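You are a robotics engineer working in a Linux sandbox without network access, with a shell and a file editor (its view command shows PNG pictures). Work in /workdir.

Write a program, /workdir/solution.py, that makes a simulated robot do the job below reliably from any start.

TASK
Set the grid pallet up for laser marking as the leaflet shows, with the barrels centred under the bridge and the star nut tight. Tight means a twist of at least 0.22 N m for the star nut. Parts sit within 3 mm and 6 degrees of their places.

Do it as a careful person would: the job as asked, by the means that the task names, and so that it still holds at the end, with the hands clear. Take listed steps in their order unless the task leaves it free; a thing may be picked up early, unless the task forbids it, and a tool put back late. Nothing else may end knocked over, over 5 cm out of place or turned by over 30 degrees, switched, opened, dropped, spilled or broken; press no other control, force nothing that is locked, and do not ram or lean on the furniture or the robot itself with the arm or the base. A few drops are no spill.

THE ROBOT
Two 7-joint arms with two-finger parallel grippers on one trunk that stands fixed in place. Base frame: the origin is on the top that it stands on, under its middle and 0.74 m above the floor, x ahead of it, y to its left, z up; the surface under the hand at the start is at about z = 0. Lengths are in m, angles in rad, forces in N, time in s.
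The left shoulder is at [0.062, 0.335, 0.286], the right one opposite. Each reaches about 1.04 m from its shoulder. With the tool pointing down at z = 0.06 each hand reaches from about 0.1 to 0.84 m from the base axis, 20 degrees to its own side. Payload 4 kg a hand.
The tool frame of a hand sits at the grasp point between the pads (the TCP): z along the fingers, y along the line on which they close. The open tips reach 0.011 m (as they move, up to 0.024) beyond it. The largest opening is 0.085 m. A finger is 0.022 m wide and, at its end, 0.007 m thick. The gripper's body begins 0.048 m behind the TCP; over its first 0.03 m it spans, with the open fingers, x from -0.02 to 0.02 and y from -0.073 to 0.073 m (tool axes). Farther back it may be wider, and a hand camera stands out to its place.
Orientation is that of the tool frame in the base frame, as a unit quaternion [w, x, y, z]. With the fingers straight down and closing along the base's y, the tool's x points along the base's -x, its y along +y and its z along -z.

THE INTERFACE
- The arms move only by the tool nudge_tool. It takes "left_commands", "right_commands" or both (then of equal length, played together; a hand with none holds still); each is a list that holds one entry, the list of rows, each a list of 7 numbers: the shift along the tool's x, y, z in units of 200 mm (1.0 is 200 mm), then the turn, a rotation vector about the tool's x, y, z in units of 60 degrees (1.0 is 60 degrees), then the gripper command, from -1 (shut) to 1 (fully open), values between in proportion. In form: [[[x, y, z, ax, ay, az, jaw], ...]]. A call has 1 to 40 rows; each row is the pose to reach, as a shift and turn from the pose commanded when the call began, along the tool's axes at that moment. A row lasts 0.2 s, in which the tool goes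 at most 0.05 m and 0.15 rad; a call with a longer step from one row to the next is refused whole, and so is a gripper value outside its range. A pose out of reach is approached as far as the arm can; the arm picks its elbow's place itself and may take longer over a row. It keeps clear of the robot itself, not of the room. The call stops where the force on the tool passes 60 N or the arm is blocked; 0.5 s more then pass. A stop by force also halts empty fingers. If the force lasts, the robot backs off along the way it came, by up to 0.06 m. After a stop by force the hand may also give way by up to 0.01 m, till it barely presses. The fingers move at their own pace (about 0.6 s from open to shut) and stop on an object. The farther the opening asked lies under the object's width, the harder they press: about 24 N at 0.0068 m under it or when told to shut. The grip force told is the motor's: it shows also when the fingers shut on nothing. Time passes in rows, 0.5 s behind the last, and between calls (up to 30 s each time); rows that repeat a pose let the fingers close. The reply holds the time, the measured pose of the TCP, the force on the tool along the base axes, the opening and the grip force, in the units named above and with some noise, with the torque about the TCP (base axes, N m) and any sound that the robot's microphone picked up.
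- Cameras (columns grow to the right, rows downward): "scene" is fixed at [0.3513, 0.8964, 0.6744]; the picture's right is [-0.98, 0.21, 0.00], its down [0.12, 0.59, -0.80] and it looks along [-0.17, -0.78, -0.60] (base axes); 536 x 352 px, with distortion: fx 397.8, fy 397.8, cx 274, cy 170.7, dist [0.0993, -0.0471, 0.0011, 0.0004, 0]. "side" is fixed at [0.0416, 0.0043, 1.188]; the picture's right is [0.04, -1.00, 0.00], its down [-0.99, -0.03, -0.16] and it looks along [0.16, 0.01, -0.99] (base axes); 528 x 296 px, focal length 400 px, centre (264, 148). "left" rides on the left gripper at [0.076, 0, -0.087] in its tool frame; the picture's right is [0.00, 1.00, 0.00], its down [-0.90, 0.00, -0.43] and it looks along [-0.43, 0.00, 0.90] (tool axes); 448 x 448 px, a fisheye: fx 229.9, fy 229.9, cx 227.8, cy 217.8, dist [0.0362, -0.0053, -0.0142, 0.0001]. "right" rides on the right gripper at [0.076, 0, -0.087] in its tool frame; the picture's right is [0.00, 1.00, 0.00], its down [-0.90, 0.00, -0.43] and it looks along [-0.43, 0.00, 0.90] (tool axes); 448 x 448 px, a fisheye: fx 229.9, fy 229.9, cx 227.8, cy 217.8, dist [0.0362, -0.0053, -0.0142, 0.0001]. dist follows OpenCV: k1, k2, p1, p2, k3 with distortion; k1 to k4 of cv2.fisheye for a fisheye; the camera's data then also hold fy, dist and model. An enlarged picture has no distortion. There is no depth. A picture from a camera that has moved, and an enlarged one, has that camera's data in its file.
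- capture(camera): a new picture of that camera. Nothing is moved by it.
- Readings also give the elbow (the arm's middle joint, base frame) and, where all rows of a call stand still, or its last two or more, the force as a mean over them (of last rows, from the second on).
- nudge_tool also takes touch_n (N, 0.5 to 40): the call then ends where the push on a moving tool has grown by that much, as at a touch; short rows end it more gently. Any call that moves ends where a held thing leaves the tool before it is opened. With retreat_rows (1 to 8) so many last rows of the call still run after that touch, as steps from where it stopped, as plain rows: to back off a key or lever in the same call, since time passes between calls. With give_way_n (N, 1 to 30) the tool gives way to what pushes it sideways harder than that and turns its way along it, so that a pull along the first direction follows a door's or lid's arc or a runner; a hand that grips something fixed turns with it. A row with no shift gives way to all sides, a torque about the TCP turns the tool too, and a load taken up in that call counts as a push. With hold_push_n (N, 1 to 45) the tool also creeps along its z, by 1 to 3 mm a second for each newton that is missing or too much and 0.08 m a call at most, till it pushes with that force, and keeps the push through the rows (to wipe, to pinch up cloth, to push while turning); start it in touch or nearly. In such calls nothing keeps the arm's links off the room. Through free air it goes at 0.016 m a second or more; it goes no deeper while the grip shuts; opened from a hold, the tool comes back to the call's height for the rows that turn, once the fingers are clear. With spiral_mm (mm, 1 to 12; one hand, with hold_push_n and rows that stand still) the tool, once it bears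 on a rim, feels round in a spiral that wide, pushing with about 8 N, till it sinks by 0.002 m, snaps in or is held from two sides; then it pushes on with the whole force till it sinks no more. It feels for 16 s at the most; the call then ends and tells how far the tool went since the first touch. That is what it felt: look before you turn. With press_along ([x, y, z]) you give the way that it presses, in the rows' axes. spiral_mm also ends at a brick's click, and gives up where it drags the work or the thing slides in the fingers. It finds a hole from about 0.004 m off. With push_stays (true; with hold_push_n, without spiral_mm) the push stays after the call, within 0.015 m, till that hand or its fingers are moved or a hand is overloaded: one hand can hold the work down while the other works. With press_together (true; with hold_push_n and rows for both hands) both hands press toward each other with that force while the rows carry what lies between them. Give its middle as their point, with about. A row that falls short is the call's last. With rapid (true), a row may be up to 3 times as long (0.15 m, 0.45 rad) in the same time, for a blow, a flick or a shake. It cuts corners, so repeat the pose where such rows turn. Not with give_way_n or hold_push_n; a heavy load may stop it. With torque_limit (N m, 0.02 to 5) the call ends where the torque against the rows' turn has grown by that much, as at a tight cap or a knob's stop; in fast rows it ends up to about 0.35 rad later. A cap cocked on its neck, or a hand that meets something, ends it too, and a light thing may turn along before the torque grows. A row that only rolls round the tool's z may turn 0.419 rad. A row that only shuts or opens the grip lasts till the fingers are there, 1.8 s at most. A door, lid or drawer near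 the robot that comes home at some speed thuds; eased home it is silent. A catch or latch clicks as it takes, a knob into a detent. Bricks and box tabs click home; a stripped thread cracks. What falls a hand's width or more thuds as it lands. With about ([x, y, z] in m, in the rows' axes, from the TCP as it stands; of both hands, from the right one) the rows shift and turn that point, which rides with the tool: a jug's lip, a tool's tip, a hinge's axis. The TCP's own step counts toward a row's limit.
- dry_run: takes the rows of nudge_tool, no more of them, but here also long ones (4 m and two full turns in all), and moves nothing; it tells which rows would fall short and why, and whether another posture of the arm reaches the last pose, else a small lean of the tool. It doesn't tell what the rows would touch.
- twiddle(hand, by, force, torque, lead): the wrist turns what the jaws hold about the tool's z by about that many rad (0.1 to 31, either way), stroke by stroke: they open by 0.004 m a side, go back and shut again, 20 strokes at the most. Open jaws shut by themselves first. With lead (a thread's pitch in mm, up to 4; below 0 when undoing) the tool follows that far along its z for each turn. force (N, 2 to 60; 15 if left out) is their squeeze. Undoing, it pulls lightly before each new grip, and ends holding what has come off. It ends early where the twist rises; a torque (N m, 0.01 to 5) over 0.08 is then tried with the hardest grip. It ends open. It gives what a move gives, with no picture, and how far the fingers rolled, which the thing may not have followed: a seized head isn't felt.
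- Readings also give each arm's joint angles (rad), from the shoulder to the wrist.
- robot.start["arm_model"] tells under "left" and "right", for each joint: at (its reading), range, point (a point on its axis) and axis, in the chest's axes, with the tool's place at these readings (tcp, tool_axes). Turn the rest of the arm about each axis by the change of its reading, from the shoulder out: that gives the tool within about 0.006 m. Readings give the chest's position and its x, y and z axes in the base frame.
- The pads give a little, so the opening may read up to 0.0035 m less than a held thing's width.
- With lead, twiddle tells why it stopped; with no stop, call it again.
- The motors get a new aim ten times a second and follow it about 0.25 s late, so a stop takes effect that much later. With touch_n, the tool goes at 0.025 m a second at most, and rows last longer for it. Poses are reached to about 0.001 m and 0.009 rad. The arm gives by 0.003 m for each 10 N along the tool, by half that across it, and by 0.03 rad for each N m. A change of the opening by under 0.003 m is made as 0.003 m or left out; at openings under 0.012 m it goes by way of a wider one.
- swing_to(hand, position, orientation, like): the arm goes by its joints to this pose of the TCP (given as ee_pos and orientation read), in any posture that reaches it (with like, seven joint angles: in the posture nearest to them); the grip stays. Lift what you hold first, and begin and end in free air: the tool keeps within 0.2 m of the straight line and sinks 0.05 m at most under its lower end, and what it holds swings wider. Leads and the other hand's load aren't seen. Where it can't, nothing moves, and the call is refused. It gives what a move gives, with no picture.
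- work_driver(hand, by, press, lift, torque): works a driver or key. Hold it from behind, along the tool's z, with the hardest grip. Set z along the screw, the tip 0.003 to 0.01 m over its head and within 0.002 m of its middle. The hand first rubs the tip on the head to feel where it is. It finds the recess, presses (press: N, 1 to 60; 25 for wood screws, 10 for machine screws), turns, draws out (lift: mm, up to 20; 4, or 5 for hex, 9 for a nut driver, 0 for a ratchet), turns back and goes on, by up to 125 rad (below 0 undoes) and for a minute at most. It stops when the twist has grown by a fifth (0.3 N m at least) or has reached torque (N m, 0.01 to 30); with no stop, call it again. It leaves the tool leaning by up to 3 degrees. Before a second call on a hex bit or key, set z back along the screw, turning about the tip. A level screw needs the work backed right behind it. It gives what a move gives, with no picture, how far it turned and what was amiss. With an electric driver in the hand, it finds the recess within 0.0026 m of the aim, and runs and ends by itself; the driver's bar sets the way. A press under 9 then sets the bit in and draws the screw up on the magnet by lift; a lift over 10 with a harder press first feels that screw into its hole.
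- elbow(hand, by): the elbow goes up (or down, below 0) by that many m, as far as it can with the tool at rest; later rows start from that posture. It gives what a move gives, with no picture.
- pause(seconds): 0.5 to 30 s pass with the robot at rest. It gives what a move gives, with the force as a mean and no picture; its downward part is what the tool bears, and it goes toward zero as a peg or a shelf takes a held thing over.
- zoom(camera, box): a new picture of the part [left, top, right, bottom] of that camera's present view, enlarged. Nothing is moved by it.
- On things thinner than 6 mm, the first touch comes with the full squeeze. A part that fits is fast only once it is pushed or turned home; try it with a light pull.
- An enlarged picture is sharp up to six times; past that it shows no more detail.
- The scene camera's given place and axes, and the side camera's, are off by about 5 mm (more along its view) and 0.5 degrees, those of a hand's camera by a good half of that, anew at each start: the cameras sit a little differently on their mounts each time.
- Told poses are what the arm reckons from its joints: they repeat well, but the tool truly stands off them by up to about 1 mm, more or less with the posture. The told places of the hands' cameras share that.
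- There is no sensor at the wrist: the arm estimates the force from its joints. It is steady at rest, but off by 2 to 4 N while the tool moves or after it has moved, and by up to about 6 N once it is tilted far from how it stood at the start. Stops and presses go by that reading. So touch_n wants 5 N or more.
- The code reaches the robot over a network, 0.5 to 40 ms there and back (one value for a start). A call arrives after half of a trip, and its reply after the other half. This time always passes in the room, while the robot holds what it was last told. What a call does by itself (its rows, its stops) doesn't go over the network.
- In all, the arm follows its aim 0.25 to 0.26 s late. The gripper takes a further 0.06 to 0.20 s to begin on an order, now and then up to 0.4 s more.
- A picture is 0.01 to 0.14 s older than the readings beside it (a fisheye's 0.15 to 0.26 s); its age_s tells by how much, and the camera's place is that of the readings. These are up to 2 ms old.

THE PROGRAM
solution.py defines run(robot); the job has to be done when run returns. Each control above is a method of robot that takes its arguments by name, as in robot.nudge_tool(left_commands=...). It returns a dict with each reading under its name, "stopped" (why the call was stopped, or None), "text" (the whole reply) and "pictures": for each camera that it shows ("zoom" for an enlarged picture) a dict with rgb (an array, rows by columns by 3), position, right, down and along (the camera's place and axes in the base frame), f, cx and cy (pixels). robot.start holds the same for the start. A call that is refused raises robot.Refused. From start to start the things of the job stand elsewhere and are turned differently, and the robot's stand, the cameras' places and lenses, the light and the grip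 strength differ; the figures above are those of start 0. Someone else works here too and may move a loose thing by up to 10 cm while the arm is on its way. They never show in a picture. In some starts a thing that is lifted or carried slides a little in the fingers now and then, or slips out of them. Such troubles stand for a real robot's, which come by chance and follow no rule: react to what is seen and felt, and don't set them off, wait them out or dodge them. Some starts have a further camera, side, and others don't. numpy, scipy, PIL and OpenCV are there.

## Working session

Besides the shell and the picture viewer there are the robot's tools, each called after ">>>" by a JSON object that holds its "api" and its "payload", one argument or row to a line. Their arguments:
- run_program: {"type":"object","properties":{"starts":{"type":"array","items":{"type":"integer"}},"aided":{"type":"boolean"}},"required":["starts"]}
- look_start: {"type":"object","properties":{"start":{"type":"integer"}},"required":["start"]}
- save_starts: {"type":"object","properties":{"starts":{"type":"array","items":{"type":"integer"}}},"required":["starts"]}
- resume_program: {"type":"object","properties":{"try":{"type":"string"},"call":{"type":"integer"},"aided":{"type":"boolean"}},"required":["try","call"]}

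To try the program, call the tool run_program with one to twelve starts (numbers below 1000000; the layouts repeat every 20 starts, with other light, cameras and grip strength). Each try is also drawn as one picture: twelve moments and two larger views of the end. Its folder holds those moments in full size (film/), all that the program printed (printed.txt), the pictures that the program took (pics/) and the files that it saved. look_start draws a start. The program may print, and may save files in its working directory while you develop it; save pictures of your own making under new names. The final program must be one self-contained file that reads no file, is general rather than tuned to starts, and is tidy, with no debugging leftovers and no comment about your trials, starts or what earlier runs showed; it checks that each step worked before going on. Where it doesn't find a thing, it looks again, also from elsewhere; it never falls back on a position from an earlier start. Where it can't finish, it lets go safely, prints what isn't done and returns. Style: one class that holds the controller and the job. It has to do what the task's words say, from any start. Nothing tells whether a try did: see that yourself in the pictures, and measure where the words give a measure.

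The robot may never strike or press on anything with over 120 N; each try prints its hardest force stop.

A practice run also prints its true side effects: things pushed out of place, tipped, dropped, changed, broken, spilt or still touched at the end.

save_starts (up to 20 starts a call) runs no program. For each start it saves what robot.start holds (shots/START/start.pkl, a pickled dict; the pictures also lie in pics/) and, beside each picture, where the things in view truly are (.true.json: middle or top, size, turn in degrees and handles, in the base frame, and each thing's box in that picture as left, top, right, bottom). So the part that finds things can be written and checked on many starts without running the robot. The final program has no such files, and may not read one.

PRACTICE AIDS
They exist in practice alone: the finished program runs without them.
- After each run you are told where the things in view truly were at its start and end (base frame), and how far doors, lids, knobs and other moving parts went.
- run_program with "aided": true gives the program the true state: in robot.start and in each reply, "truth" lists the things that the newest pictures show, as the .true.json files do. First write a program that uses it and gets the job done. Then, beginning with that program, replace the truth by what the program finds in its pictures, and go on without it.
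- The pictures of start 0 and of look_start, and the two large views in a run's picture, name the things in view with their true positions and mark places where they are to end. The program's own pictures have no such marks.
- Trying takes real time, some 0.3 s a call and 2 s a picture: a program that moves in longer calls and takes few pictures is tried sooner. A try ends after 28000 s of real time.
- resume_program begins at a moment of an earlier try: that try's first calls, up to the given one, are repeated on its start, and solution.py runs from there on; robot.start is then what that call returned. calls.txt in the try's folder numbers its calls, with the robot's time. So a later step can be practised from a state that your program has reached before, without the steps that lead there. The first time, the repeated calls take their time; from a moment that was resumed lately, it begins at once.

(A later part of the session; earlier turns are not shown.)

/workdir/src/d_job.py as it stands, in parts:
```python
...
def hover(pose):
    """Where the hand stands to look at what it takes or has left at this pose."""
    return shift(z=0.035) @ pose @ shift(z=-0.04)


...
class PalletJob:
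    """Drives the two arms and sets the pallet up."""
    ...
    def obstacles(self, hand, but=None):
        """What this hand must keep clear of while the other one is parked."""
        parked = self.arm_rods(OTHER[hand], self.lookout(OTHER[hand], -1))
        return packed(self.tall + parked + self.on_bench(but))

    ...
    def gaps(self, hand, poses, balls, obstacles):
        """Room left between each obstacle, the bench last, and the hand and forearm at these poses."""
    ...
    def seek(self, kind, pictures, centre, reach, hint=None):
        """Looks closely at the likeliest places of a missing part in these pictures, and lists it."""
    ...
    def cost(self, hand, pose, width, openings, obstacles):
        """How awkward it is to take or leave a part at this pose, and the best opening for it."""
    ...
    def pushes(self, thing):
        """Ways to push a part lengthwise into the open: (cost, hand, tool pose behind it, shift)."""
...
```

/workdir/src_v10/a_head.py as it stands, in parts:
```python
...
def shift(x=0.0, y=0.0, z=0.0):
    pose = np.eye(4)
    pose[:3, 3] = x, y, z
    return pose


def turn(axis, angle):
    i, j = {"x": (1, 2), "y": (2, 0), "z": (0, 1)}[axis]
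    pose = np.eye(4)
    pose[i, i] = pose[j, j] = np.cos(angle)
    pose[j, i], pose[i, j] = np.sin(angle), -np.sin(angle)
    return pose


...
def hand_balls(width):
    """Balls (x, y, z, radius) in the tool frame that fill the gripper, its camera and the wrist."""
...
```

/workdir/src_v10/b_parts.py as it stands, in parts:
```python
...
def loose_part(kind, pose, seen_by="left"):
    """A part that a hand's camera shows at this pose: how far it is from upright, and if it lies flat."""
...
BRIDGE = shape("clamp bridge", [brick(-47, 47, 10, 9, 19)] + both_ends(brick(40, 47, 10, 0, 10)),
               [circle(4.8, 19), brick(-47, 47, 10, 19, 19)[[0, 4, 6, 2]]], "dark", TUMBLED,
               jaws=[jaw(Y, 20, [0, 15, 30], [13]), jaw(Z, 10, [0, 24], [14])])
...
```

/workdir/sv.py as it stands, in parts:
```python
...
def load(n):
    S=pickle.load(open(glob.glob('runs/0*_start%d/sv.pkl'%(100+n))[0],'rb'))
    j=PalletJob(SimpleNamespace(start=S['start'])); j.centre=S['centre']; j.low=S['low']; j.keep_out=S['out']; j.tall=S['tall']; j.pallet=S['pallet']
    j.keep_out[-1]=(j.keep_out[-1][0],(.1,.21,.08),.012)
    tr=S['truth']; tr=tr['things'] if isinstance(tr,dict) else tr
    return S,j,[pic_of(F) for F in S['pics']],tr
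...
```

```bash
cd /workdir && python3 sm.py 044 | cut -c1-1500; for s in 177 178 179; do echo == $s; grep -nE "INJECT|DRAG|NOPLAN|plan clamp" runs/044_start$s/log.txt | head -40 | cut -c1-200; done
```

```text
044_start177 put 9 elb 0.46 t 3139.0 INJECT:tag@380 LOST:tag@380 loc.97 DRAG:tag@453 LOST:tag@453 loc.97 DRAG:tag@497 LOST:tag@497 loc.97 DRAG:tag@556 LOST:tag@556 loc.12 loc.97 INJECT:bri@780 LOST:bri@780 loc.61 NOPLAN:bri@817 DRAG:bri@817 LOST:bri@817 loc.89 NOPLAN:bri@869 DRAG:bri@869 LOST:bri@869 loc.89 NOPLAN:bri@922 DRAG:bri@922 LOST:bri@922 loc.55 NOPLAN:bri@977 DRAG:bri@977 LOST:bri@977 loc.29 loc.17 loc.10 loc.04 loc.89 NOPLAN:bri@1196 DRAG:bri@1196 LOST:bri@1196 loc.04 loc.02 loc.08 loc.09 loc.00 DET@1358 LOST:bri@1389 loc.30 loc.14 loc.49 loc.68 DET@1505 DRAG:bri@1505 DET@1540 DRAG:bri@1540 LOST:bri@1557 loc.16 loc.10 loc.11 loc.13 loc.06 loc.32 loc.42 loc.30 loc.45 loc.37 loc.23 DET@1957 LOST:bri@1996 loc.31 loc.33 loc.33 loc.29 loc.09 loc.21 loc.34 loc.30 loc.15 loc.00 loc.18 loc.42 loc.32 loc.32 loc.30 loc.30 loc.08 loc.45 loc.35 loc.52 loc.34 loc.20 loc.27 loc.53 loc.34 loc.08 loc.09 loc.26 Not done: the clamp bridge could not be put in its place. Still to be set up: clamp bridge, star nut.
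044_start178 put 9 elb 0.45 t 3137.8 STOP@131 TRAVEL:False@135 SLIP:pin@135 LOST:pin@136 loc.29 loc.56 DET@192 INJECT:bri@637 LOST:bri@637 loc.62 DRAG:bri@677 DRAG:bri@717 DRAG:bri@726 LOST:bri@738 loc.59 DRAG:bri@778 DRAG:bri@817 DRAG:bri@827 LOST:bri@839 loc.16 loc.62 DRAG:bri@928 DRAG:bri@969 LOST:bri@981 loc.26 loc.22 loc.13 loc.09 loc.61 DRAG:bri@1163 DRAG:bri@1204 LOST:bri@1215 loc.57 loc.87 DRAG:bri@1283 DRAG:bri@1310 LOST:bri@1321 loc.27 loc.13 loc.08 loc.33 loc.09 loc.34 loc.46 loc.24 loc.37 loc.37 loc.44 loc.42 DET@1763 LOST:bri@1794 loc.41 loc.50 loc.37 DET@1885 LOST:bri@1904 loc.37 loc.48 loc.39 DET@1986 LOST:bri@2013 loc.26 loc.24 loc.24 loc.44 loc.44 loc.41 loc.35 loc.45 loc.44 loc.09 loc.38 loc.33 loc.35 loc.36 loc.03 loc.26 loc.05 loc.30 loc.30 loc.46 loc.23 UNWIND:Tru@2835 loc.06 loc.04 loc.32 loc.13 loc.09 loc.09 loc.46 Not done: the clamp bridge could not be put in its place. Still to be set up: clamp bridge, star nut.
044_start179 put 9 elb 0.43 t 2758.7 INJECT:nes@330 LOST:nes@330 loc.60 DRAG:nes@415 LOST:nes@415 loc.71 INJECT:tag@548 LOST:tag@548 loc.96 DRAG:tag@619 LOST:tag@619 loc.96 INJECT:bri@833 LOST:bri@833 loc.81 DRAG:bri@870 DRAG:bri@906 LOST:bri@917 loc.80 DRAG:bri@957 DRAG:bri@998 LOST:bri@1009 loc.80 DRAG:bri@1049 DRAG:bri@1079 LOST:bri@1090 loc.09 loc.81 DRAG:bri@1168 DRAG:bri@1209 LOST:bri@1219 loc.14 loc.55 loc.60 DRAG:bri@1338 DRAG:bri@1367 DRAG:bri@1373 LOST:bri@1380 loc.24 loc.09 loc.08 loc.80 DRAG:bri@1510 DRAG:bri@1552 LOST:bri@1561 loc.06 loc.07 loc.08 loc.03 loc.00 loc.40 loc.10 loc.42 loc.31 loc.20 REFUSED:it@2023 UNWIND:Fal@2023 TRAVEL:False@2023 REFUSED:it@2029 UNWIND:Fal@2029 TRAVEL:False@2029 loc.38 loc.42 DET@2066 LOST:bri@2093 loc.44 REFUSED:it@2143 UNWIND:Fal@2143 TRAVEL:False@2143 REFUSED:it@2149 UNWIND:Fal@2149 TRAVEL:False@2149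 REFUSED:it@2155 UNWIND:Fal@2155 TRAVEL:False@2155 loc.41 loc.02 loc.06 loc.06 REFUSED:it@2301 UNWIND:Fal@2301 TRAVEL:False@2301 REFUSED:it@2306 UNWIND:Fal@2306 TRAVEL:False@2306 LOST:bri@2321 REFUSED:it@2339 UNWIND:Fal@2339 TRAVEL:False@2339 REFUSED:it@2344 UNWIND:Fal@2344 TRAVEL:False@2344 REFUSED:it@2362 UNWIND:Fal@2362 TRAVEL:False@2362 REFUSED:it@2369 UNWIND:Fal@2369 TRAVEL:False@2369 loc.39 loc.33 loc.00 LOST:bri@2457 loc.01 loc.44 loc.33 loc.30 NOPLAN:bri@2604 LOST:bri@2604 loc.03 loc.42 loc.81 Not done: the clamp bridge could not be put in its place. Still to be set up: clamp bridge, star nut.
== 177
187: 380.6 INJECT blank tag side -1
214: 453.6 DRAG blank tag True to [221.5  92.7   1.5] cpu 0.7
238: 497.4 DRAG blank tag True to [221.2  93.1   1.5] cpu 0.6
264: 556.8 DRAG blank tag True to [226.8 127.3   1.5] cpu 0.6
407: 780.1 INJECT clamp bridge side -1
447: 817.3   NOPLAN clamp bridge
448: 817.3 DRAG clamp bridge False to [267.7  -4.4   9.5] cpu 0.8
487: 869.1   NOPLAN clamp bridge
488: 869.1 DRAG clamp bridge False to [267.7  -4.3   9.5] cpu 0.7
527: 922.9   NOPLAN clamp bridge
528: 922.9 DRAG clamp bridge False to [267.9  -4.3   9.5] cpu 0.9
567: 977.5   NOPLAN clamp bridge
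568: 977.5 DRAG clamp bridge False to [267.7  -4.3   9.5] cpu 0.7
691:1196.9   NOPLAN clamp bridge
692:1196.9 DRAG clamp bridge False to [267.8  -4.1   9.5] cpu 0.7
751:1358.6   plan clamp bridge DETOUR [156.4  52.2] cost 14.2 right lean 0.97>-0.60 w 10 open 16 grip [14.8 22.6 14. ] q7 -0.0 -2.5 cpu 10.2
799:1505.5   plan clamp bridge DETOUR [156.4  69.8] cost 26.2 right lean 0.60>-0.97 w 10 open 16 grip [-10.2  20.   14. ] q7 -0.3 -2.8 cpu 8.8
800:1505.5 DRAG clamp bridge False to [272.   -3.1  17.9] cpu 0.0
805:1540.4   plan clamp bridge DETOUR [156.4  69.8] cost 25.2 right lean 0.60>-0.97 w 10 open 16 grip [-10.2  20.   14. ] q7 -0.3 -2.8 cpu 12.2
806:1540.4 DRAG clamp bridge False to [271.8   1.5  17.9] cpu 0.0
1002:1957.1   plan clamp bridge DETOUR [133.3 174.3] cost 4.4 right lean -0.70>0.87 w 10 open 30 grip [11.6 19.4 14. ] q7 -2.3 0.4 cpu 0.9
1008:1988.1   plan clamp bridge DETOUR [133.3 174.3] cost 3.8 right lean -0.70>0.87 w 10 open 30 grip [11.6 19.4 14. ] q7 -2.4 0.4 cpu 0.4
== 178
367: 637.8 INJECT clamp bridge side -1
405: 677.1   plan clamp bridge FINAL cost 26.0 left lean 0.40>0.40 w 20 open 40 grip [21.9  0.  39.2] q7 0.3 0.5 cpu 5.4
406: 677.1 DRAG clamp bridge False to [268.7 -45.1   9.5] cpu 0.8
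411: 717.5   plan clamp bridge FINAL cost 24.2 left lean -0.00>-0.00 w 20 open 40 grip [15.   0.  36.8] q7 0.5 0.7 cpu 4.8
412: 717.5 DRAG clamp bridge False to [267.  -44.1   9.7] cpu 0.8
416: 726.8   plan clamp bridge FINAL cost 23.1 left lean -0.00>-0.00 w 20 open 40 grip [15.   0.  36.8] q7 0.5 0.7 cpu 5.1
417: 726.8 DRAG clamp bridge False to [266.7 -44.3   9.7] cpu 0.8
458: 778.0   plan clamp bridge FINAL cost 26.0 left lean 0.40>0.40 w 20 open 40 grip [21.9  0.  39.2] q7 0.3 0.5 cpu 5.0
459: 778.0 DRAG clamp bridge False to [268.8 -45.    9.5] cpu 0.7
464: 817.6   plan clamp bridge FINAL cost 25.1 left lean -0.00>-0.00 w 20 open 40 grip [30.  -0.  36.8] q7 0.5 0.7 cpu 5.0
465: 817.6 DRAG clamp bridge False to [267.2 -44.    9.6] cpu 0.7
469: 827.0   plan clamp bridge FINAL cost 24.1 left lean -0.00>0.00 w 20 open 40 grip [30.  -0.  36.8] q7 0.5 0.7 cpu 5.1
470: 827.0 DRAG clamp bridge False to [266.9 -44.2   9.6] cpu 0.8
523: 928.0   plan clamp bridge FINAL cost 26.0 left lean 0.40>0.40 w 20 open 40 grip [21.9  0.  39.2] q7 0.3 0.5 cpu 5.7
524: 928.0 DRAG clamp bridge False to [268.7 -45.1   9.5] cpu 0.8
530: 969.8   plan clamp bridge FINAL cost 24.5 left lean 0.25>0.25 w 20 open 40 grip [19.4  0.  38.8] q7 0.3 0.5 cpu 5.8
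531: 969.8 DRAG clamp bridge False to [266.9 -44.1   9.7] cpu 0.8
654:1163.0   plan clamp bridge FINAL cost 26.2 left lean 0.60>0.60 w 20 open 40 grip [25.1  0.  38.9] q7 0.3 -0.8 cpu 5.3
655:1163.0 DRAG clamp bridge False to [268.7 -45.    9.5] cpu 0.7
661:1204.1   plan clamp bridge FINAL cost 25.1 left lean 0.60>0.60 w 20 open 40 grip [25.   0.  38.9] q7 0.3 -0.8 cpu 4.8
662:1204.1 DRAG clamp bridge False to [267.1 -44.2   9.7] cpu 0.7
695:1283.9   plan clamp bridge FINAL cost 26.5 right lean 0.40>0.40 w 20 open 40 grip [23.1 -0.  39.2] q7 -0.3 -0.5 cpu 4.7
696:1283.9 DRAG clamp bridge False to [268.8 -44.9   9.5] cpu 0.6
701:1310.2   plan clamp bridge FINAL cost 26.3 right lean 0.40>0.40 w 20 open 40 grip [23.   0.  39.2] q7 -0.3 -0.5 cpu 4.1
702:1310.2 DRAG clamp bridge False to [268.6 -44.8   9.5] cpu 0.6
896:1763.4   plan clamp bridge DETOUR [168.8 -42.6] cost 5.1 left lean -0.79>0.78 w 20 open 40 grip [ 12.7   0.  -12.4] q7 2.5 -0.4 cpu 2.7
900:1785.0   plan clamp bridge DETOUR [168.8 -42.6] cost 5.0 left lean -0.79>0.78 w 20 open 40 grip [ 12.7  -0.  -12.4] q7 2.5 -0.4 cpu 2.5
935:1885.5   plan clamp bridge DETOUR [ 443.6 -330.2] cost 4.7 right lean 0.60>-0.97 w 20 open 40 grip [-10.1   0.   -8.9] q7 0.1 2.8 cpu 2.4
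969:1986.7   plan clamp bridge DETOUR [ 443.6 -330.2] cost 4.8 right lean 0.60>-0.97 w 20 open 40 grip [-10.1   0.   -8.9] q7 0.1 2.8 cpu 2.5
973:2006.0   plan clamp bridge DETOUR [ 443.6 -330.2] cost 4.7 right lean 0.60>-0.97 w 20 open 40 grip [-10.1   0.   -8.9] q7 0.1 2.8 cpu 2.3
== 179
163: 330.6 INJECT plate nest side -1
189: 415.4 DRAG plate nest True to [215.4  75.2  13.2] cpu 0.6
252: 548.6 INJECT blank tag side -1
278: 619.3 DRAG blank tag True to [223.3  46.4   1.5] cpu 0.6
420: 833.7 INJECT clamp bridge side -1
460: 870.4   plan clamp bridge FINAL cost 23.2 left lean -0.00>0.00 w 20 open 40 grip [-15.    0.   36.8] q7 0.4 0.7 cpu 4.4
461: 870.4 DRAG clamp bridge False to [267.6 -93.2   9.5] cpu 0.8
466: 906.8   plan clamp bridge FINAL cost 22.0 left lean -0.00>-0.00 w 20 open 40 grip [-15.    0.   36.8] q7 0.4 0.7 cpu 4.5
467: 906.8 DRAG clamp bridge False to [267.2 -92.9   9.7] cpu 0.8
508: 957.1   plan clamp bridge FINAL cost 23.5 left lean -0.00>0.00 w 20 open 40 grip [-30.    0.   36.8] q7 0.4 0.6 cpu 5.1
509: 957.1 DRAG clamp bridge False to [267.7 -93.2   9.5] cpu 0.8
514: 998.5   plan clamp bridge FINAL cost 23.5 left lean -0.00>-0.00 w 20 open 40 grip [-30.    0.   36.8] q7 0.4 0.6 cpu 5.0
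515: 998.5 DRAG clamp bridge False to [267.7 -92.9   9.7] cpu 0.8
556:1049.3   plan clamp bridge FINAL cost 24.7 right lean 0.25>0.25 w 20 open 40 grip [25.6 -0.  38.8] q7 -0.4 -0.7 cpu 4.6
557:1049.3 DRAG clamp bridge False to [267.9 -93.1   9.5] cpu 0.7
562:1079.2   plan clamp bridge FINAL cost 24.5 right lean 0.25>0.25 w 20 open 40 grip [25.6 -0.  38.8] q7 -0.4 -0.7 cpu 5.2
563:1079.2 DRAG clamp bridge False to [267.9 -93.4   9.6] cpu 0.7
613:1168.1   plan clamp bridge FINAL cost 23.2 left lean 0.25>0.25 w 20 open 40 grip [-19.4   0.   38.8] q7 0.3 0.5 cpu 4.6
614:1168.1 DRAG clamp bridge False to [267.4 -93.1   9.5] cpu 0.7
619:1209.1   plan clamp bridge FINAL cost 23.0 left lean 0.25>0.25 w 20 open 40 grip [-19.4   0.   38.8] q7 0.3 0.5 cpu 4.7
620:1209.1 DRAG clamp bridge False to [267.3 -92.8   9.7] cpu 0.7
666:1338.2   plan clamp bridge FINAL cost 23.3 left lean -0.00>0.00 w 20 open 40 grip [15.   0.  36.8] q7 0.4 0.7 cpu 1.8
667:1338.2 DRAG clamp bridge False to [267.8 -99.6   9.5] cpu 0.6
673:1367.9   plan clamp bridge FINAL cost 23.7 left lean 0.25>0.25 w 20 open 40 grip [34.4  0.  38.8] q7 0.3 0.5 cpu 1.5
674:1367.9 DRAG clamp bridge False to [267.5 -92.9   9.6] cpu 0.5
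678:1373.2   plan clamp bridge FINAL cost 23.8 left lean 0.25>0.25 w 20 open 40 grip [34.4  0.  38.8] q7 0.3 0.5 cpu 1.7
679:1373.2 DRAG clamp bridge False to [267.5 -93.2   9.8] cpu 0.6
749:1510.2   plan clamp bridge FINAL cost 25.2 left lean 0.60>0.60 w 20 open 40 grip [-25.1   0.   38.9] q7 0.3 -0.9 cpu 2.6
750:1510.2 DRAG clamp bridge False to [267.4 -93.1   9.5] cpu 0.8
756:1552.2   plan clamp bridge FINAL cost 25.8 left lean 0.60>0.60 w 20 open 40 grip [-25.1   0.   38.9] q7 0.3 -0.9 cpu 1.8
757:1552.2 DRAG clamp bridge False to [267.6 -93.    9.6] cpu 0.6
954:2066.7   plan clamp bridge DETOUR [146.7 196.7] cost 3.9 right lean -0.60>0.97 w 10 open 30 grip [-10.2  20.   14. ] q7 -2.3 0.3 cpu 0.3
959:2085.1   plan clamp bridge DETOUR [146.7 196.7] cost 3.6 right lean -0.60>0.97 w 10 open 30 grip [-10.2  20.   14. ] q7 -2.4 0.3 cpu 0.3
1055:2268.1   plan clamp bridge FINAL cost 1.0 right lean -0.00>-0.00 w 20 open 40 grip [ 0.   0.  30.8] q7 -0.3 -0.9 cpu 0.1
1063:2301.7   plan clamp bridge FINAL cost 1.4 right lean -0.00>0.00 w 20 open 40 grip [ 0.   0.  30.8] q7 2.8 -0.9 cpu 0.1
1069:2306.5   plan clamp bridge FINAL cost 3.6 left lean 0.60>0.60 w 20 open 40 grip [10.1  0.  32.9] q7 0.2 -1.0 cpu 0.9
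1151:2440.9   plan clamp bridge FINAL cost 3.3 left lean 0.60>0.60 w 20 open 40 grip [10.1 -0.  32.9] q7 0.2 -1.0 cpu 1.1
1222:2604.2   NOPLAN clamp bridge
```

```bash
cd /workdir && cat tp7.py; sed -n 1,154p src/b_parts.py
```

```text
exec(open('tp5.py').read().split("from multiprocessing")[0].replace("world(10)","world(17)").replace("    return '%s rest","""    P=sorted(j.pushes(thing),key=lambda p:p[0])[:1]; p=j.next_move(thing,s)
    return '%s rest %d gap %2d side %2d'%(k.name[-6:],r,gap,side)+' plan %s push %s'%(p and round(p.cost,1),[(round(float(p[0]),1),p[1],p[3]*1e3) for p in P])
    return '%s rest"""))
from multiprocessing import Pool
A=[(i,r,g,sd) for i,r in eval(sys.argv[1]) for sd in (-1,) for g in (0,4,10)]
for r in Pool(2).imap(one,A): print(r)

# --------------------------------------------------------------------------------------- parts

def brick(x0, x1, y, z0, z1):
    """Corners of a box, given in mm, that reaches y to either side."""
    return np.array(list(itertools.product((x0, x1), (-y, y), (z0, z1)))) * MM


def circle(radius, z, x=0.0, y=0.0):
    """Points of a level circle, given in mm."""
    angle = np.linspace(0, 2 * np.pi, 24, endpoint=False)
    return np.c_[x + radius * np.cos(angle), y + radius * np.sin(angle), np.full(24, z)] * MM


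def lathed(*rings, x=0.0, y=0.0):
    """An upright round body from its rings (radius, z), given in mm."""
    return np.vstack([circle(radius, z, x, y) for radius, z in rings])


def bore(radius, x):
    """The two rims of a hole through a block that is 20 mm high."""
    return [circle(radius, 20, x), circle(radius, 0, x)[::-1]]


def both_ends(*solids):
    return [solid * (sign, 1, 1) for solid in solids for sign in (1, -1)]


def shape(name, solids, rims, colour, rests=(), period=np.pi, roll=2 * np.pi, **more):
    """A thing as convex solids and as rims: circles that run anticlockwise when they are in view.

    colour is the map of colour_maps that shows it; period and roll are the turns about z and x
    after which it looks the same. rests are its other ways to lie, each with the quarter turns that
    bring it upright. jaws are the ways in which the pads hold it, the usual one first, and stand
    is the height at which its holder bears it.
    """
    corners = np.vstack(solids)
    low, high = corners.min(axis=0), corners.max(axis=0)
    middle = (low + high) / 2
    poses = [pose @ shift(*-middle) for pose in [np.eye(4)] + [pose for pose, _ in rests]]
    same = [turn("z", yaw) @ turn("x", angle) for yaw in np.arange(0, 6.28, period)
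            for angle in np.arange(0, 6.28, roll)]
    return SimpleNamespace(
        name=name, solids=solids, rims=rims, colour=colour, corners=corners, middle=middle,
        half=(high - low) / 2, period=period, same=shift(*middle) @ np.array(same) @ shift(*-middle),
        rests=[shift(z=-apply(pose, corners)[:, 2].min()) @ pose for pose in poses],
        turns=[0] + [turns for _, turns in rests], coloured=colour in ("red", "blue", "yellow", "knob"),
        **{"rounding": 0.0, "axle": None, "stand": 0.0, **more})


def jaw(axes, width, offsets, heights):
    """The lines on which the pads can close, their opening and the spots for their middle, in mm."""
    spots = [(sign * offset * MM, 0, height * MM) for height in heights for offset in offsets
             for sign in ((1, -1) if offset else (1,))]
    return SimpleNamespace(axes=np.vstack([axes, np.negative(axes)]), width=width * MM, spots=spots)


def spokes(count, first=0.0):
    angle = first + np.arange(count) * np.pi / count
    return np.c_[np.cos(angle), np.sin(angle), np.zeros(count)]


def boxes_of(kind, pose):
    """A thing as boxes for box_distance."""
    solids = [kind.corners] if kind.rounding else kind.solids
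    return [(pose @ shift(*(solid.min(axis=0) + solid.max(axis=0)) / 2),
             np.ptp(solid, axis=0) / 2 - kind.rounding, kind.rounding) for solid in solids]


def levelled(kind, pose, up):
    """A pose turned about the part's middle, by the least angle, so that a direction points up."""
    axis = np.cross(pose[:3, :3] @ up / np.linalg.norm(up), Z)
    sine, middle = np.linalg.norm(axis) + 1e-12, apply(pose, kind.middle)
    return shift(*middle) @ twist([0, 0, 0, *axis * np.arcsin(sine) / sine]) @ shift(*-middle) @ pose


def variants(kind, poses):
    """All poses in which a part looks as it does in one of these."""
    return np.vstack([pose @ kind.same for pose in poses])


def bottom_of(kind, pose):
    return apply(pose, kind.corners)[:, 2].min()


def on_end(kind, pose):
    """Whether a round part stands on one of its ends."""
    return kind.axle is not None and abs(pose[2, :3] @ kind.axle) > 0.9


def loose_part(kind, pose, seen_by="left"):
    """A part that a hand's camera shows at this pose: how far it is from upright, and if it lies flat."""
    poses = pose @ kind.same
    match = poses[:, 2, :3] @ np.array(kind.rests)[:, 2, :3].T
    index, rest = np.unravel_index(match.argmax(), match.shape)
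    pose, level = poses[index], levelled(kind, poses[index], kind.rests[rest][2, :3])
    change = (level - pose)[:3, :3] @ (np.diag(kind.half) if kind.axle is None else kind.axle * kind.half)
    flat = np.abs(change).max() < 0.002
    if flat:
        sink = min(np.subtract((0, TOP, kind.stand), bottom_of(kind, level)), key=abs)
        pose = shift(z=sink if abs(sink) < 0.003 else 0) @ level
    return SimpleNamespace(kind=kind, pose=pose, rest=kind.rests[rest], turns=kind.turns[rest],
                           flat=flat, seen_by=seen_by, placed=False, sure=False)


GRID = np.array(list(itertools.product(np.arange(-60, 61, 40), np.arange(-100, 101, 40))))
TOP = 0.02                      # height of the pallet's face
STUD_TOP = 0.085
SOCKET = 0.012                  # depth of its holes
HOLES = np.c_[GRID * MM, np.full(len(GRID), TOP)]
X, Y, Z = np.eye(3)
LYING, ON_SIDE, OVER = turn("y", np.pi / 2), turn("x", np.pi / 2), turn("x", np.pi)
TUMBLED = [(LYING, 1), (ON_SIDE, 2), (OVER, 2)]

PALLET = shape("pallet", [brick(-92, 92, 130, 0, 20), brick(-12, 12, 152, 0, 9)],
               [circle(6.2, 20, *at) for at in GRID], "metal")
LEAFLET = shape("leaflet", [brick(0, 40, 210, 0, 1)], [], "sheet")
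RACK = shape("pin rack", [brick(-85, 85, 15, 0, 13)], [], "grey")
TRAY = shape("tray", [brick(-108, 108, 30, 0, 5)], [], "sheet")
PIN = shape("locating pin", [lathed((4.65, 0), (6, 1.4), (6, 28.6), (4.65, 30))],
            [circle(4.65, 30), circle(6, 28.6), circle(4.65, 0)[::-1], circle(6, 1.4)[::-1]],
            "steel", [(LYING, 1)], np.pi / 8, np.pi, rounding=0.004, axle=Z,
            jaws=[jaw(spokes(8), 12, [0], [24, 18, 12, 6]), jaw(Z, 30, [0], [15])])
VEE = shape("vee block",
            [brick(-74, 74, 20, 0, 20)] + both_ends(
                np.vstack([brick(19, 30, 20, 19, 20), brick(19, 22, 20, 27, 28)]),
                np.vstack([brick(30, 41, 20, 19, 20), brick(38, 41, 20, 27, 28)])),
            bore(6.5, -60) + bore(5, 0) + bore(6.5, 60), "red", TUMBLED,
            jaws=[jaw(Y, 40, [0, 15, 30, 55], [11]), jaw(Z, 20, [0, 60], [10])])
NEST = shape("plate nest",
             [brick(-50, 50, 19, 0, 20)] + both_ends(
                 brick(49.5, 59.5, 29.5, 0, 22), brick(56, 59.5, 29.5, 0, 26.4),
                 brick(50, 56, 1.5, 0, 26.4) + (0, 0.028, 0),
                 brick(50, 56, 1.5, 0, 26.4) - (0, 0.028, 0)),
             bore(6.5, -40) + bore(6.5, 40), "blue", TUMBLED,
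             jaws=[jaw(Y, 38, [0, 20, 32], [11]), jaw(Z, 20, [0, 25], [10])])
TAG = shape("blank tag", [brick(-55, 55, 25, 0, 3)], [], "yellow", roll=np.pi, stand=0.014,
            jaws=[jaw(Y, 50, [0, 20, 35], [1])])
BARREL = shape("sensor barrel", [apply(LYING, lathed((8, -35), (9, -34), (9, 34), (8, 35)))],
               [apply(LYING, circle(8, 35)), apply(LYING, circle(8, -35)[::-1])],
               "steel", [(LYING, 1)], roll=np.pi / 8, rounding=0.007, axle=X, stand=0.009,
               jaws=[jaw(spokes(8)[:, ::-1], 18, [0, 10, 18, 26], [0]), jaw(X, 70, [0], [0])])
BRIDGE = shape("clamp bridge", [brick(-47, 47, 10, 9, 19)] + both_ends(brick(40, 47, 10, 0, 10)),
               [circle(4.8, 19), brick(-47, 47, 10, 19, 19)[[0, 4, 6, 2]]], "dark", TUMBLED,
               jaws=[jaw(Y, 20, [0, 15, 30], [13]), jaw(Z, 10, [0, 24], [14])])
NUT = shape("star nut",
            [lathed((9, 0), (9, 11)), lathed((12.5, 10), (12.5, 24), (11.3, 25))] + [
                lathed((4.6, 10), (6, 11.4), (6, 22.6), (4.6, 24),
                       x=13 * np.cos(at), y=13 * np.sin(at))
                for at in np.arange(6) * np.pi / 3],
            [], "knob", [(turn("z", np.pi / 2) @ ON_SIDE, 1), (OVER, 2)], np.pi / 3, rounding=0.01,
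            jaws=[jaw(spokes(3, np.pi / 6), 34.5, [0], [15]), jaw(spokes(3), 38, [0], [15]),
                  jaw(Z, 25, [0], [12.5])])
KIT = [(VEE, 1), (NEST, 1), (TAG, 1), (NUT, 1), (BARREL, 2), (BRIDGE, 1), (PIN, 4)]
```

```bash
cd /workdir && cat src/a_head.py; ls runs/044_start177; ls runs/044_start177/film
```

```text
"""Set the grid pallet up for laser marking, in the order of the leaflet.

Four pins go into the ringed holes, the vee block onto the red pins and the nest onto the blue
ones, the tag into the nest, the barrels into the vees, the bridge onto the stud, and the star nut
is screwed down on it.

The hand cameras are calibrated on the pallet's hole grid. Each part is found by its shape, measured
again in the fingers just above its place, set down by touch and looked at afterwards.
Lengths are in m and angles in rad; a pose is a 4 x 4 matrix.
"""
import itertools
from types import SimpleNamespace

import cv2
import numpy as np
from scipy import ndimage
from scipy.optimize import least_squares
from scipy.spatial import ConvexHull
from scipy.spatial.transform import Rotation

MM = 0.001
HANDS = ("left", "right")
SIDE = {"left": 1, "right": -1}
OTHER = {"left": "right", "right": "left"}


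# ------------------------------------------------------------------------------------ geometry

def shift(x=0.0, y=0.0, z=0.0):
    pose = np.eye(4)
    pose[:3, 3] = x, y, z
    return pose


def turn(axis, angle):
    i, j = {"x": (1, 2), "y": (2, 0), "z": (0, 1)}[axis]
    pose = np.eye(4)
    pose[i, i] = pose[j, j] = np.cos(angle)
    pose[j, i], pose[i, j] = np.sin(angle), -np.sin(angle)
    return pose


def twist(step):
    """Pose of a shift and a rotation vector; several steps give several poses."""
    step = np.asarray(step, float)
    pose = np.broadcast_to(np.eye(4), step.shape[:-1] + (4, 4)).copy()
    pose[..., :3, :3] = Rotation.from_rotvec(step[..., 3:]).as_matrix()
    pose[..., :3, 3] = step[..., :3]
    return pose


def step_between(start, end):
    """Shift and rotation vector from one pose to another, in the axes of the first."""
    pose = np.linalg.inv(start) @ end
    return np.r_[pose[:3, 3], Rotation.from_matrix(pose[:3, :3]).as_rotvec()]


def apply(pose, points):
    return np.asarray(points, float) @ pose[:3, :3].T + pose[:3, 3]


def heading(pose):
    return np.arctan2(pose[1, 0], pose[0, 0])


def apart(a, b):
    """Distance of two poses as seen from above."""
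    return np.hypot(*(a[:2, 3] - b[:2, 3]))


def hand_pose(point, yaw, lean=0.0):
    """Fingers down at a point, the camera on the side `yaw`; `lean` lowers the camera's side."""
    return shift(*point) @ turn("z", yaw) @ turn("y", lean) @ turn("x", np.pi)


def tip_reach(width):
    """How far the finger tips stand beyond the TCP at this opening."""
    return 0.024 - 0.057 + np.sqrt(0.057 ** 2 - (width / 2 - 0.0058) ** 2)


def packed(boxes):
    """Boxes, each a pose, half sizes and a rounding added to these, as three arrays."""
    return tuple(np.array(column) for column in zip(*boxes))


def box_distance(points, boxes):
    """Distance of each point to each of the packed boxes; below 0 inside."""
    poses, halves, roundings = boxes
    beyond = np.abs((points - poses[:, None, :3, 3]) @ poses[:, :3, :3]) - halves[:, None]
    outside = np.sqrt((np.maximum(beyond, 0) ** 2).sum(axis=2))
    return (outside + np.minimum(beyond.max(axis=2), 0)).T - roundings


def rod(start, end, radius):
    """A capsule as a box for box_distance."""
    start, end = np.array(start, float), np.array(end, float)
    pose = shift(*(start + end) / 2)
    pose[:3, :3] = Rotation.align_vectors([end - start], [[0, 0, 1]])[0].as_matrix()
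    return pose, (0, 0, np.linalg.norm(end - start) / 2), radius


def finger_boxes(tool, width):
    """The fingers and the gripper's body as boxes that block its camera's view."""
    tip, half = tip_reach(width), width / 2
    boxes = [(tool @ shift(z=-0.075), (0.02, 0.073, 0.027), 0.0)]
    for side in (1, -1):
        boxes += [(tool @ shift(0, side * (half + 0.007), tip - 0.04), (0.011, 0.0065, 0.04), 0.0),
                  (tool @ shift(0, side * (half + 0.025), tip - 0.06), (0.018, 0.02, 0.02), 0.0)]
    return boxes


def hand_balls(width):
    """Balls (x, y, z, radius) in the tool frame that fill the gripper, its camera and the wrist."""
    tip, half = tip_reach(width), width / 2
    finger = [(x, half + 0.003, tip - 0.003, 0.003) for x in (-0.008, 0, 0.008)]
    finger += [(x, half + 0.0065, tip - z, 0.0065)
               for x in (-0.005, 0.005) for z in (0.013, 0.023, 0.033)]
    finger += [(x, half + 0.016, tip - 0.052, 0.012) for x in (-0.005, 0.005)]
    finger += [(0, 0.034 + half / 2, -0.047, 0.018), (0, 0.052, -0.067, 0.021),
               (0.06, 0.03, -0.153, 0.025)]
    middle = [(0, 0, -0.072, 0.024), (-0.045, 0, -0.1, 0.022), (0.08, 0, -0.1, 0.021)]
    middle += [(0, 0, -z, 0.042) for z in (0.12, 0.16, 0.2, 0.25)]
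    return np.vstack([finger, np.array(finger) * (1, -1, 1, 1), middle])

calls.txt
film
film.png
fits.pkl
log.txt
pics
printed.txt
seek.pkl
solution.py
00_0s.png
01_60s.png
02_141s.png
03_231s.png
04_469s.png
05_736s.png
06_1009s.png
07_1248s.png
08_1743s.png
09_2163s.png
10_2844s.png
11_3139s.png
```

```bash
cd /workdir && cat tp5.py; cat > tp8.py <<'E'
import sys,pickle,numpy as np
src=''.join(open('src/'+f).read() for f in ('a_head.py','b_parts.py','c_vision.py','d_job.py'))
exec(src)
np.set_printoptions(precision=1,suppress=True,linewidth=200)
def job(run,idx):
    S=pickle.load(open('runs/%s/seek.pkl'%run,'rb'))[idx]
    st=pickle.load(open('shots/%d/start.pkl'%(int(run.split('start')[1])%20),'rb'))
    j=PalletJob(SimpleNamespace(start=st))
    j.low=S['boxes']; j.pallet=S['pallet']; j.tall=[];
    n=len(S['out']); j.keep_out=S['out'][:-7]; j.tall=S['out'][-7:]
    j.centre=S['pallet']['left'][:2,3]-(0.04,0)
    return j,S
if __name__=='__main__':
  for run,idx,xy in (('044_start177',4,(267.7,-4.4)),('044_start178',1,(268.7,-45.1)),('044_start179',4,(267.6,-93.2))):
    j,S=job(run,idx); print(S['kind'],S['clock'],len(j.tall),len(j.keep_out))
    thing=loose_part(BRIDGE,shift(xy[0]/1e3,xy[1]/1e3)@turn('z',np.pi/2)@BRIDGE.rests[0]); j.things=[thing]
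    P=sorted(j.pushes(thing),key=lambda p:p[0])
    print(len(P),[(round(float(p[0]),1),p[1],p[2][:3,3]*1e3,p[3]*1e3) for p in P[:4]])
    for p in P[:1]:
        ob=j.obstacles(p[1],but=thing)
        for sh in np.linspace(0,1,6):
            pose=shift(*sh*p[3])@p[2]
            g=j.gaps(p[1],[pose,shift(z=.012)@pose,hover(pose)],hand_balls(0),ob); i=g.argmin()
            print('  ',sh,round(j.cost(p[1],pose,0,(0,),ob)[0],1),'gap %.1f'%(g[i]*1e3),ob[0][i][:3,3]*1e3 if i<len(ob[0]) else 'bench',ob[1][i]*1e3 if i<len(ob[0]) else '')
E
python3 tp8.py
```

```text
exec(open('tp.py').read().split("if __name__")[0])
import os
if os.environ.get('HI'):
    VEE.jaws.append(jaw(Y,40,[0,30],[20]))
def one(a):
    i,r,gap,side=a
    j,steps,T=world(10)
    for s in steps[:i]:
        l=[t for t in j.things if t.kind is s.kind and not t.placed]
        if l: vars(l[0]).update(vars(loose_part(s.kind,j.pallet['left']@s.place))); l[0].placed=True
    s=steps[i]; k=s.kind; l=[t for t in j.things if t.kind is k and not t.placed]
    j.things=[t for t in j.things if not l or t is not l[0]]
    P=turn('z',np.pi/2+.03)@k.rests[r]; w=np.abs(apply(P,k.corners)[:,0]).max()
    P=j.pallet['left']@shift(side*(.092+w+gap*1e-3),-.026)@P
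    thing=loose_part(k,P); j.things.append(thing)
    return '%s rest %d gap %2d side %2d'%(k.name[-6:],r,gap,side)+play(j,s,thing)
from multiprocessing import Pool
A=[(i,r,g,sd) for i,r in eval(sys.argv[1]) for sd in (1,-1) for g in (0,3,6,9,12)]
for r in Pool(2).imap(one,A): print(r)
clamp bridge 803.0 7 5
48 [(12.3, 'left', array([267.4, -71.8,  24.7]), array([-15. , 149.3,   0. ])), (12.3, 'left', array([267.4, -71.8,  24.7]), array([-15. , 149.3,   0. ])), (12.7, 'right', array([267.4, -71.8,  24.7]), array([-15. , 149.3,   0. ])), (12.7, 'right', array([267.4, -71.8,  24.7]), array([-15. , 149.3,   0. ]))]
   0.0 11.9 gap -3.4 [370.2  -0.1  10. ] [ 92. 130.  10.]
   0.2 4.9 gap -0.4 [282.  -33.7  33.3] [ 3.   1.5 13.2]
   0.4 7.0 gap -1.2 [282.  -33.7  33.3] [ 3.   1.5 13.2]
   0.6000000000000001 0.5 gap 5.7 [370.2  -0.1  10. ] [ 92. 130.  10.]
   0.8 0.4 gap 7.9 [282.2  72.3  33.2] [ 3.   1.5 13.2]
   1.0 0.5 gap 8.2 [282.2  72.3  33.2] [ 3.   1.5 13.2]
clamp bridge 662.8 7 5
48 [(16.9, 'left', array([ 268.4, -112.5,   24.7]), array([-19. , 189.1,   0. ])), (16.9, 'left', array([ 268.4, -112.5,   24.7]), array([-19. , 189.1,   0. ])), (17.6, 'right', array([ 268.4, -112.5,   24.7]), array([-19. , 189.1,   0. ])), (17.6, 'right', array([ 268.4, -112.5,   24.7]), array([-19. , 189.1,   0. ]))]
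   0.0 17.0 gap -5.3 [368.9   0.6  10. ] [ 92. 130.  10.]
   0.2 5.9 gap -1.6 [368.9   0.6  10. ] [ 92. 130.  10.]
   0.4 1.7 gap 2.1 [368.9   0.6  10. ] [ 92. 130.  10.]
   0.6000000000000001 0.5 gap 5.8 [368.9   0.6  10. ] [ 92. 130.  10.]
   0.8 0.3 gap 9.5 [368.9   0.6  10. ] [ 92. 130.  10.]
   1.0 0.5 gap 10.9 [281.5  73.2  33.3] [ 3.   1.5 13.2]
clamp bridge 856.1 7 5
48 [(10.9, 'left', array([ 267.3, -160.6,   24.7]), array([-19. , 189.1,   0. ])), (10.9, 'left', array([ 267.3, -160.6,   24.7]), array([-19. , 189.1,   0. ])), (11.9, 'right', array([ 267.3, -160.6,   24.7]), array([-19. , 189.1,   0. ])), (11.9, 'right', array([ 267.3, -160.6,   24.7]), array([-19. , 189.1,   0. ]))]
   0.0 11.1 gap -3.4 [370.2 -50.   10. ] [ 92. 130.  10.]
   0.2 1.0 gap 0.5 [370.2 -50.   10. ] [ 92. 130.  10.]
   0.4 1.1 gap 3.6 [310.5 -88.   33.3] [ 1.8 29.5 13.2]
   0.6000000000000001 0.0 gap 8.2 [370.2 -50.   10. ] [ 92. 130.  10.]
   0.8 0.1 gap 12.1 [370.2 -50.   10. ] [ 92. 130.  10.]
   1.0 0.2 gap 11.9 [282.3  22.7  33.3] [ 3.   1.5 13.2]
```

```bash
cd /workdir && cat > tp9.py <<'E'
exec(open('tp8.py').read().split("if __name__")[0])
for run,idx,xy in (('044_start177',4,(267.7,-4.4)),('044_start178',1,(268.7,-45.1)),('044_start179',4,(267.6,-93.2))):
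    j,S=job(run,idx); print(S['kind'],S['clock'],[ (b[0][:2,3]*1e3,np.array(b[1])*1e3) for b in j.keep_out[2:]])
    thing=loose_part(BRIDGE,shift(xy[0]/1e3,xy[1]/1e3)@turn('z',np.pi/2)@BRIDGE.rests[0]); j.things=[thing]
    P=sorted(j.pushes(thing),key=lambda p:p[0])
    for p in P:
        if p[1]=='left' : print(round(float(p[0]),1),p[2][:2,3]*1e3,p[3][:2]*1e3,end=' | ')
    print()
E
python3 tp9.py
```

```text
clamp bridge 803.0 [(array([591.9,  -5.2]), array([100., 232.,  80.])), (array([265., 285.]), array([85. , 15. ,  6.5])), (array([ 286., -303.]), array([108. ,  30. ,   2.5]))]
12.3 [267.4 -71.8] [-15.  149.3] | 12.3 [267.4 -71.8] [-15.  149.3] | 24.5 [267.4  63. ] [ -14.  -139.3] | 24.5 [267.4  63. ] [ -14.  -139.3] | 33.0 [274.4 -71.1] [-15.  149.3] | 33.0 [274.4 -71.1] [-15.  149.3] | 33.7 [274.2 -71.5] [-27.8 137.2] | 33.7 [274.2 -71.5] [-27.8 137.2] | 35.5 [274.4  62.3] [ -14.  -139.3] | 35.5 [274.4  62.3] [ -14.  -139.3] | 36.4 [274.2  62.7] [ -53.6 -264.6] | 36.4 [274.2  62.7] [ -53.6 -264.6] | 44.6 [281.  -70.1] [-27.8 137.2] | 44.6 [281.  -70.1] [-27.8 137.2] | 47.3 [281.   61.3] [ -53.6 -264.6] | 47.3 [281.   61.3] [ -53.6 -264.6] | 48.3 [287.9 -68.7] [-27.8 137.2] | 48.3 [287.9 -68.7] [-27.8 137.2] | 49.2 [281.4 -70.4] [-15.  149.3] | 49.2 [281.4 -70.4] [-15.  149.3] | 49.3 [287.9  59.9] [ -53.6 -264.6] | 49.3 [287.9  59.9] [ -53.6 -264.6] | 50.2 [281.4  61.6] [ -14.  -139.3] | 50.2 [281.4  61.6] [ -14.  -139.3] | 
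clamp bridge 662.8 [(array([628., -10.]), array([100., 232.,  80.])), (array([265., 285.]), array([85. , 15. ,  6.5])), (array([ 286., -303.]), array([108. ,  30. ,   2.5]))]
16.9 [ 268.4 -112.5] [-19.  189.1] | 16.9 [ 268.4 -112.5] [-19.  189.1] | 20.7 [268.4  22.3] [-10.  -99.5] | 20.7 [268.4  22.3] [-10.  -99.5] | 36.4 [ 275.4 -111.8] [-19.  189.1] | 36.4 [ 275.4 -111.8] [-19.  189.1] | 36.9 [ 275.2 -112.2] [-35.8 176.4] | 36.9 [ 275.2 -112.2] [-35.8 176.4] | 40.9 [275.2  22. ] [ -55.6 -274.4] | 40.9 [275.2  22. ] [ -55.6 -274.4] | 40.9 [275.4  21.6] [-10.  -99.5] | 40.9 [275.4  21.6] [-10.  -99.5] | 41.0 [ 282.  -110.8] [-35.8 176.4] | 41.0 [ 282.  -110.8] [-35.8 176.4] | 43.9 [282.   20.6] [ -55.6 -274.4] | 43.9 [282.   20.6] [ -55.6 -274.4] | 44.0 [ 288.9 -109.4] [-35.8 176.4] | 44.0 [ 288.9 -109.4] [-35.8 176.4] | 46.1 [ 282.4 -111.1] [-19.  189.1] | 46.1 [ 282.4 -111.1] [-19.  189.1] | 48.0 [288.9  19.2] [ -55.6 -274.4] | 48.0 [288.9  19.2] [ -55.6 -274.4] | 50.5 [282.4  20.9] [-10.  -99.5] | 50.5 [282.4  20.9] [-10.  -99.5] | 
clamp bridge 856.1 [(array([ 619. , -144.1]), array([100., 232.,  80.])), (array([265., 237.]), array([85. , 15. ,  6.5])), (array([ 286., -354.]), array([108. ,  30. ,   2.5]))]
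10.9 [ 267.3 -160.6] [-19.  189.1] | 10.9 [ 267.3 -160.6] [-19.  189.1] | 12.8 [267.3 -25.8] [-10.  -99.5] | 12.8 [267.3 -25.8] [-10.  -99.5] | 30.4 [ 274.3 -159.9] [-19.  189.1] | 30.4 [ 274.3 -159.9] [-19.  189.1] | 31.3 [ 274.1 -160.3] [-31.8 156.8] | 31.3 [ 274.1 -160.3] [-31.8 156.8] | 33.1 [274.3 -26.5] [-10.  -99.5] | 33.1 [274.3 -26.5] [-10.  -99.5] | 35.0 [274.1 -26.1] [-19.9 -98. ] | 35.0 [274.1 -26.1] [-19.9 -98. ] | 41.3 [ 280.9 -158.9] [-31.8 156.8] | 41.3 [ 280.9 -158.9] [-31.8 156.8] | 44.0 [ 287.8 -157.5] [-31.8 156.8] | 44.0 [ 287.8 -157.5] [-31.8 156.8] | 44.2 [ 281.3 -159.2] [-19.  189.1] | 44.2 [ 281.3 -159.2] [-19.  189.1] | 45.7 [280.9 -27.5] [-19.9 -98. ] | 45.7 [280.9 -27.5] [-19.9 -98. ] | 49.0 [281.3 -27.2] [-10.  -99.5] | 49.0 [281.3 -27.2] [-10.  -99.5] | 49.9 [287.8 -28.9] [-19.9 -98. ] | 49.9 [287.8 -28.9] [-19.9 -98. ] | 
```

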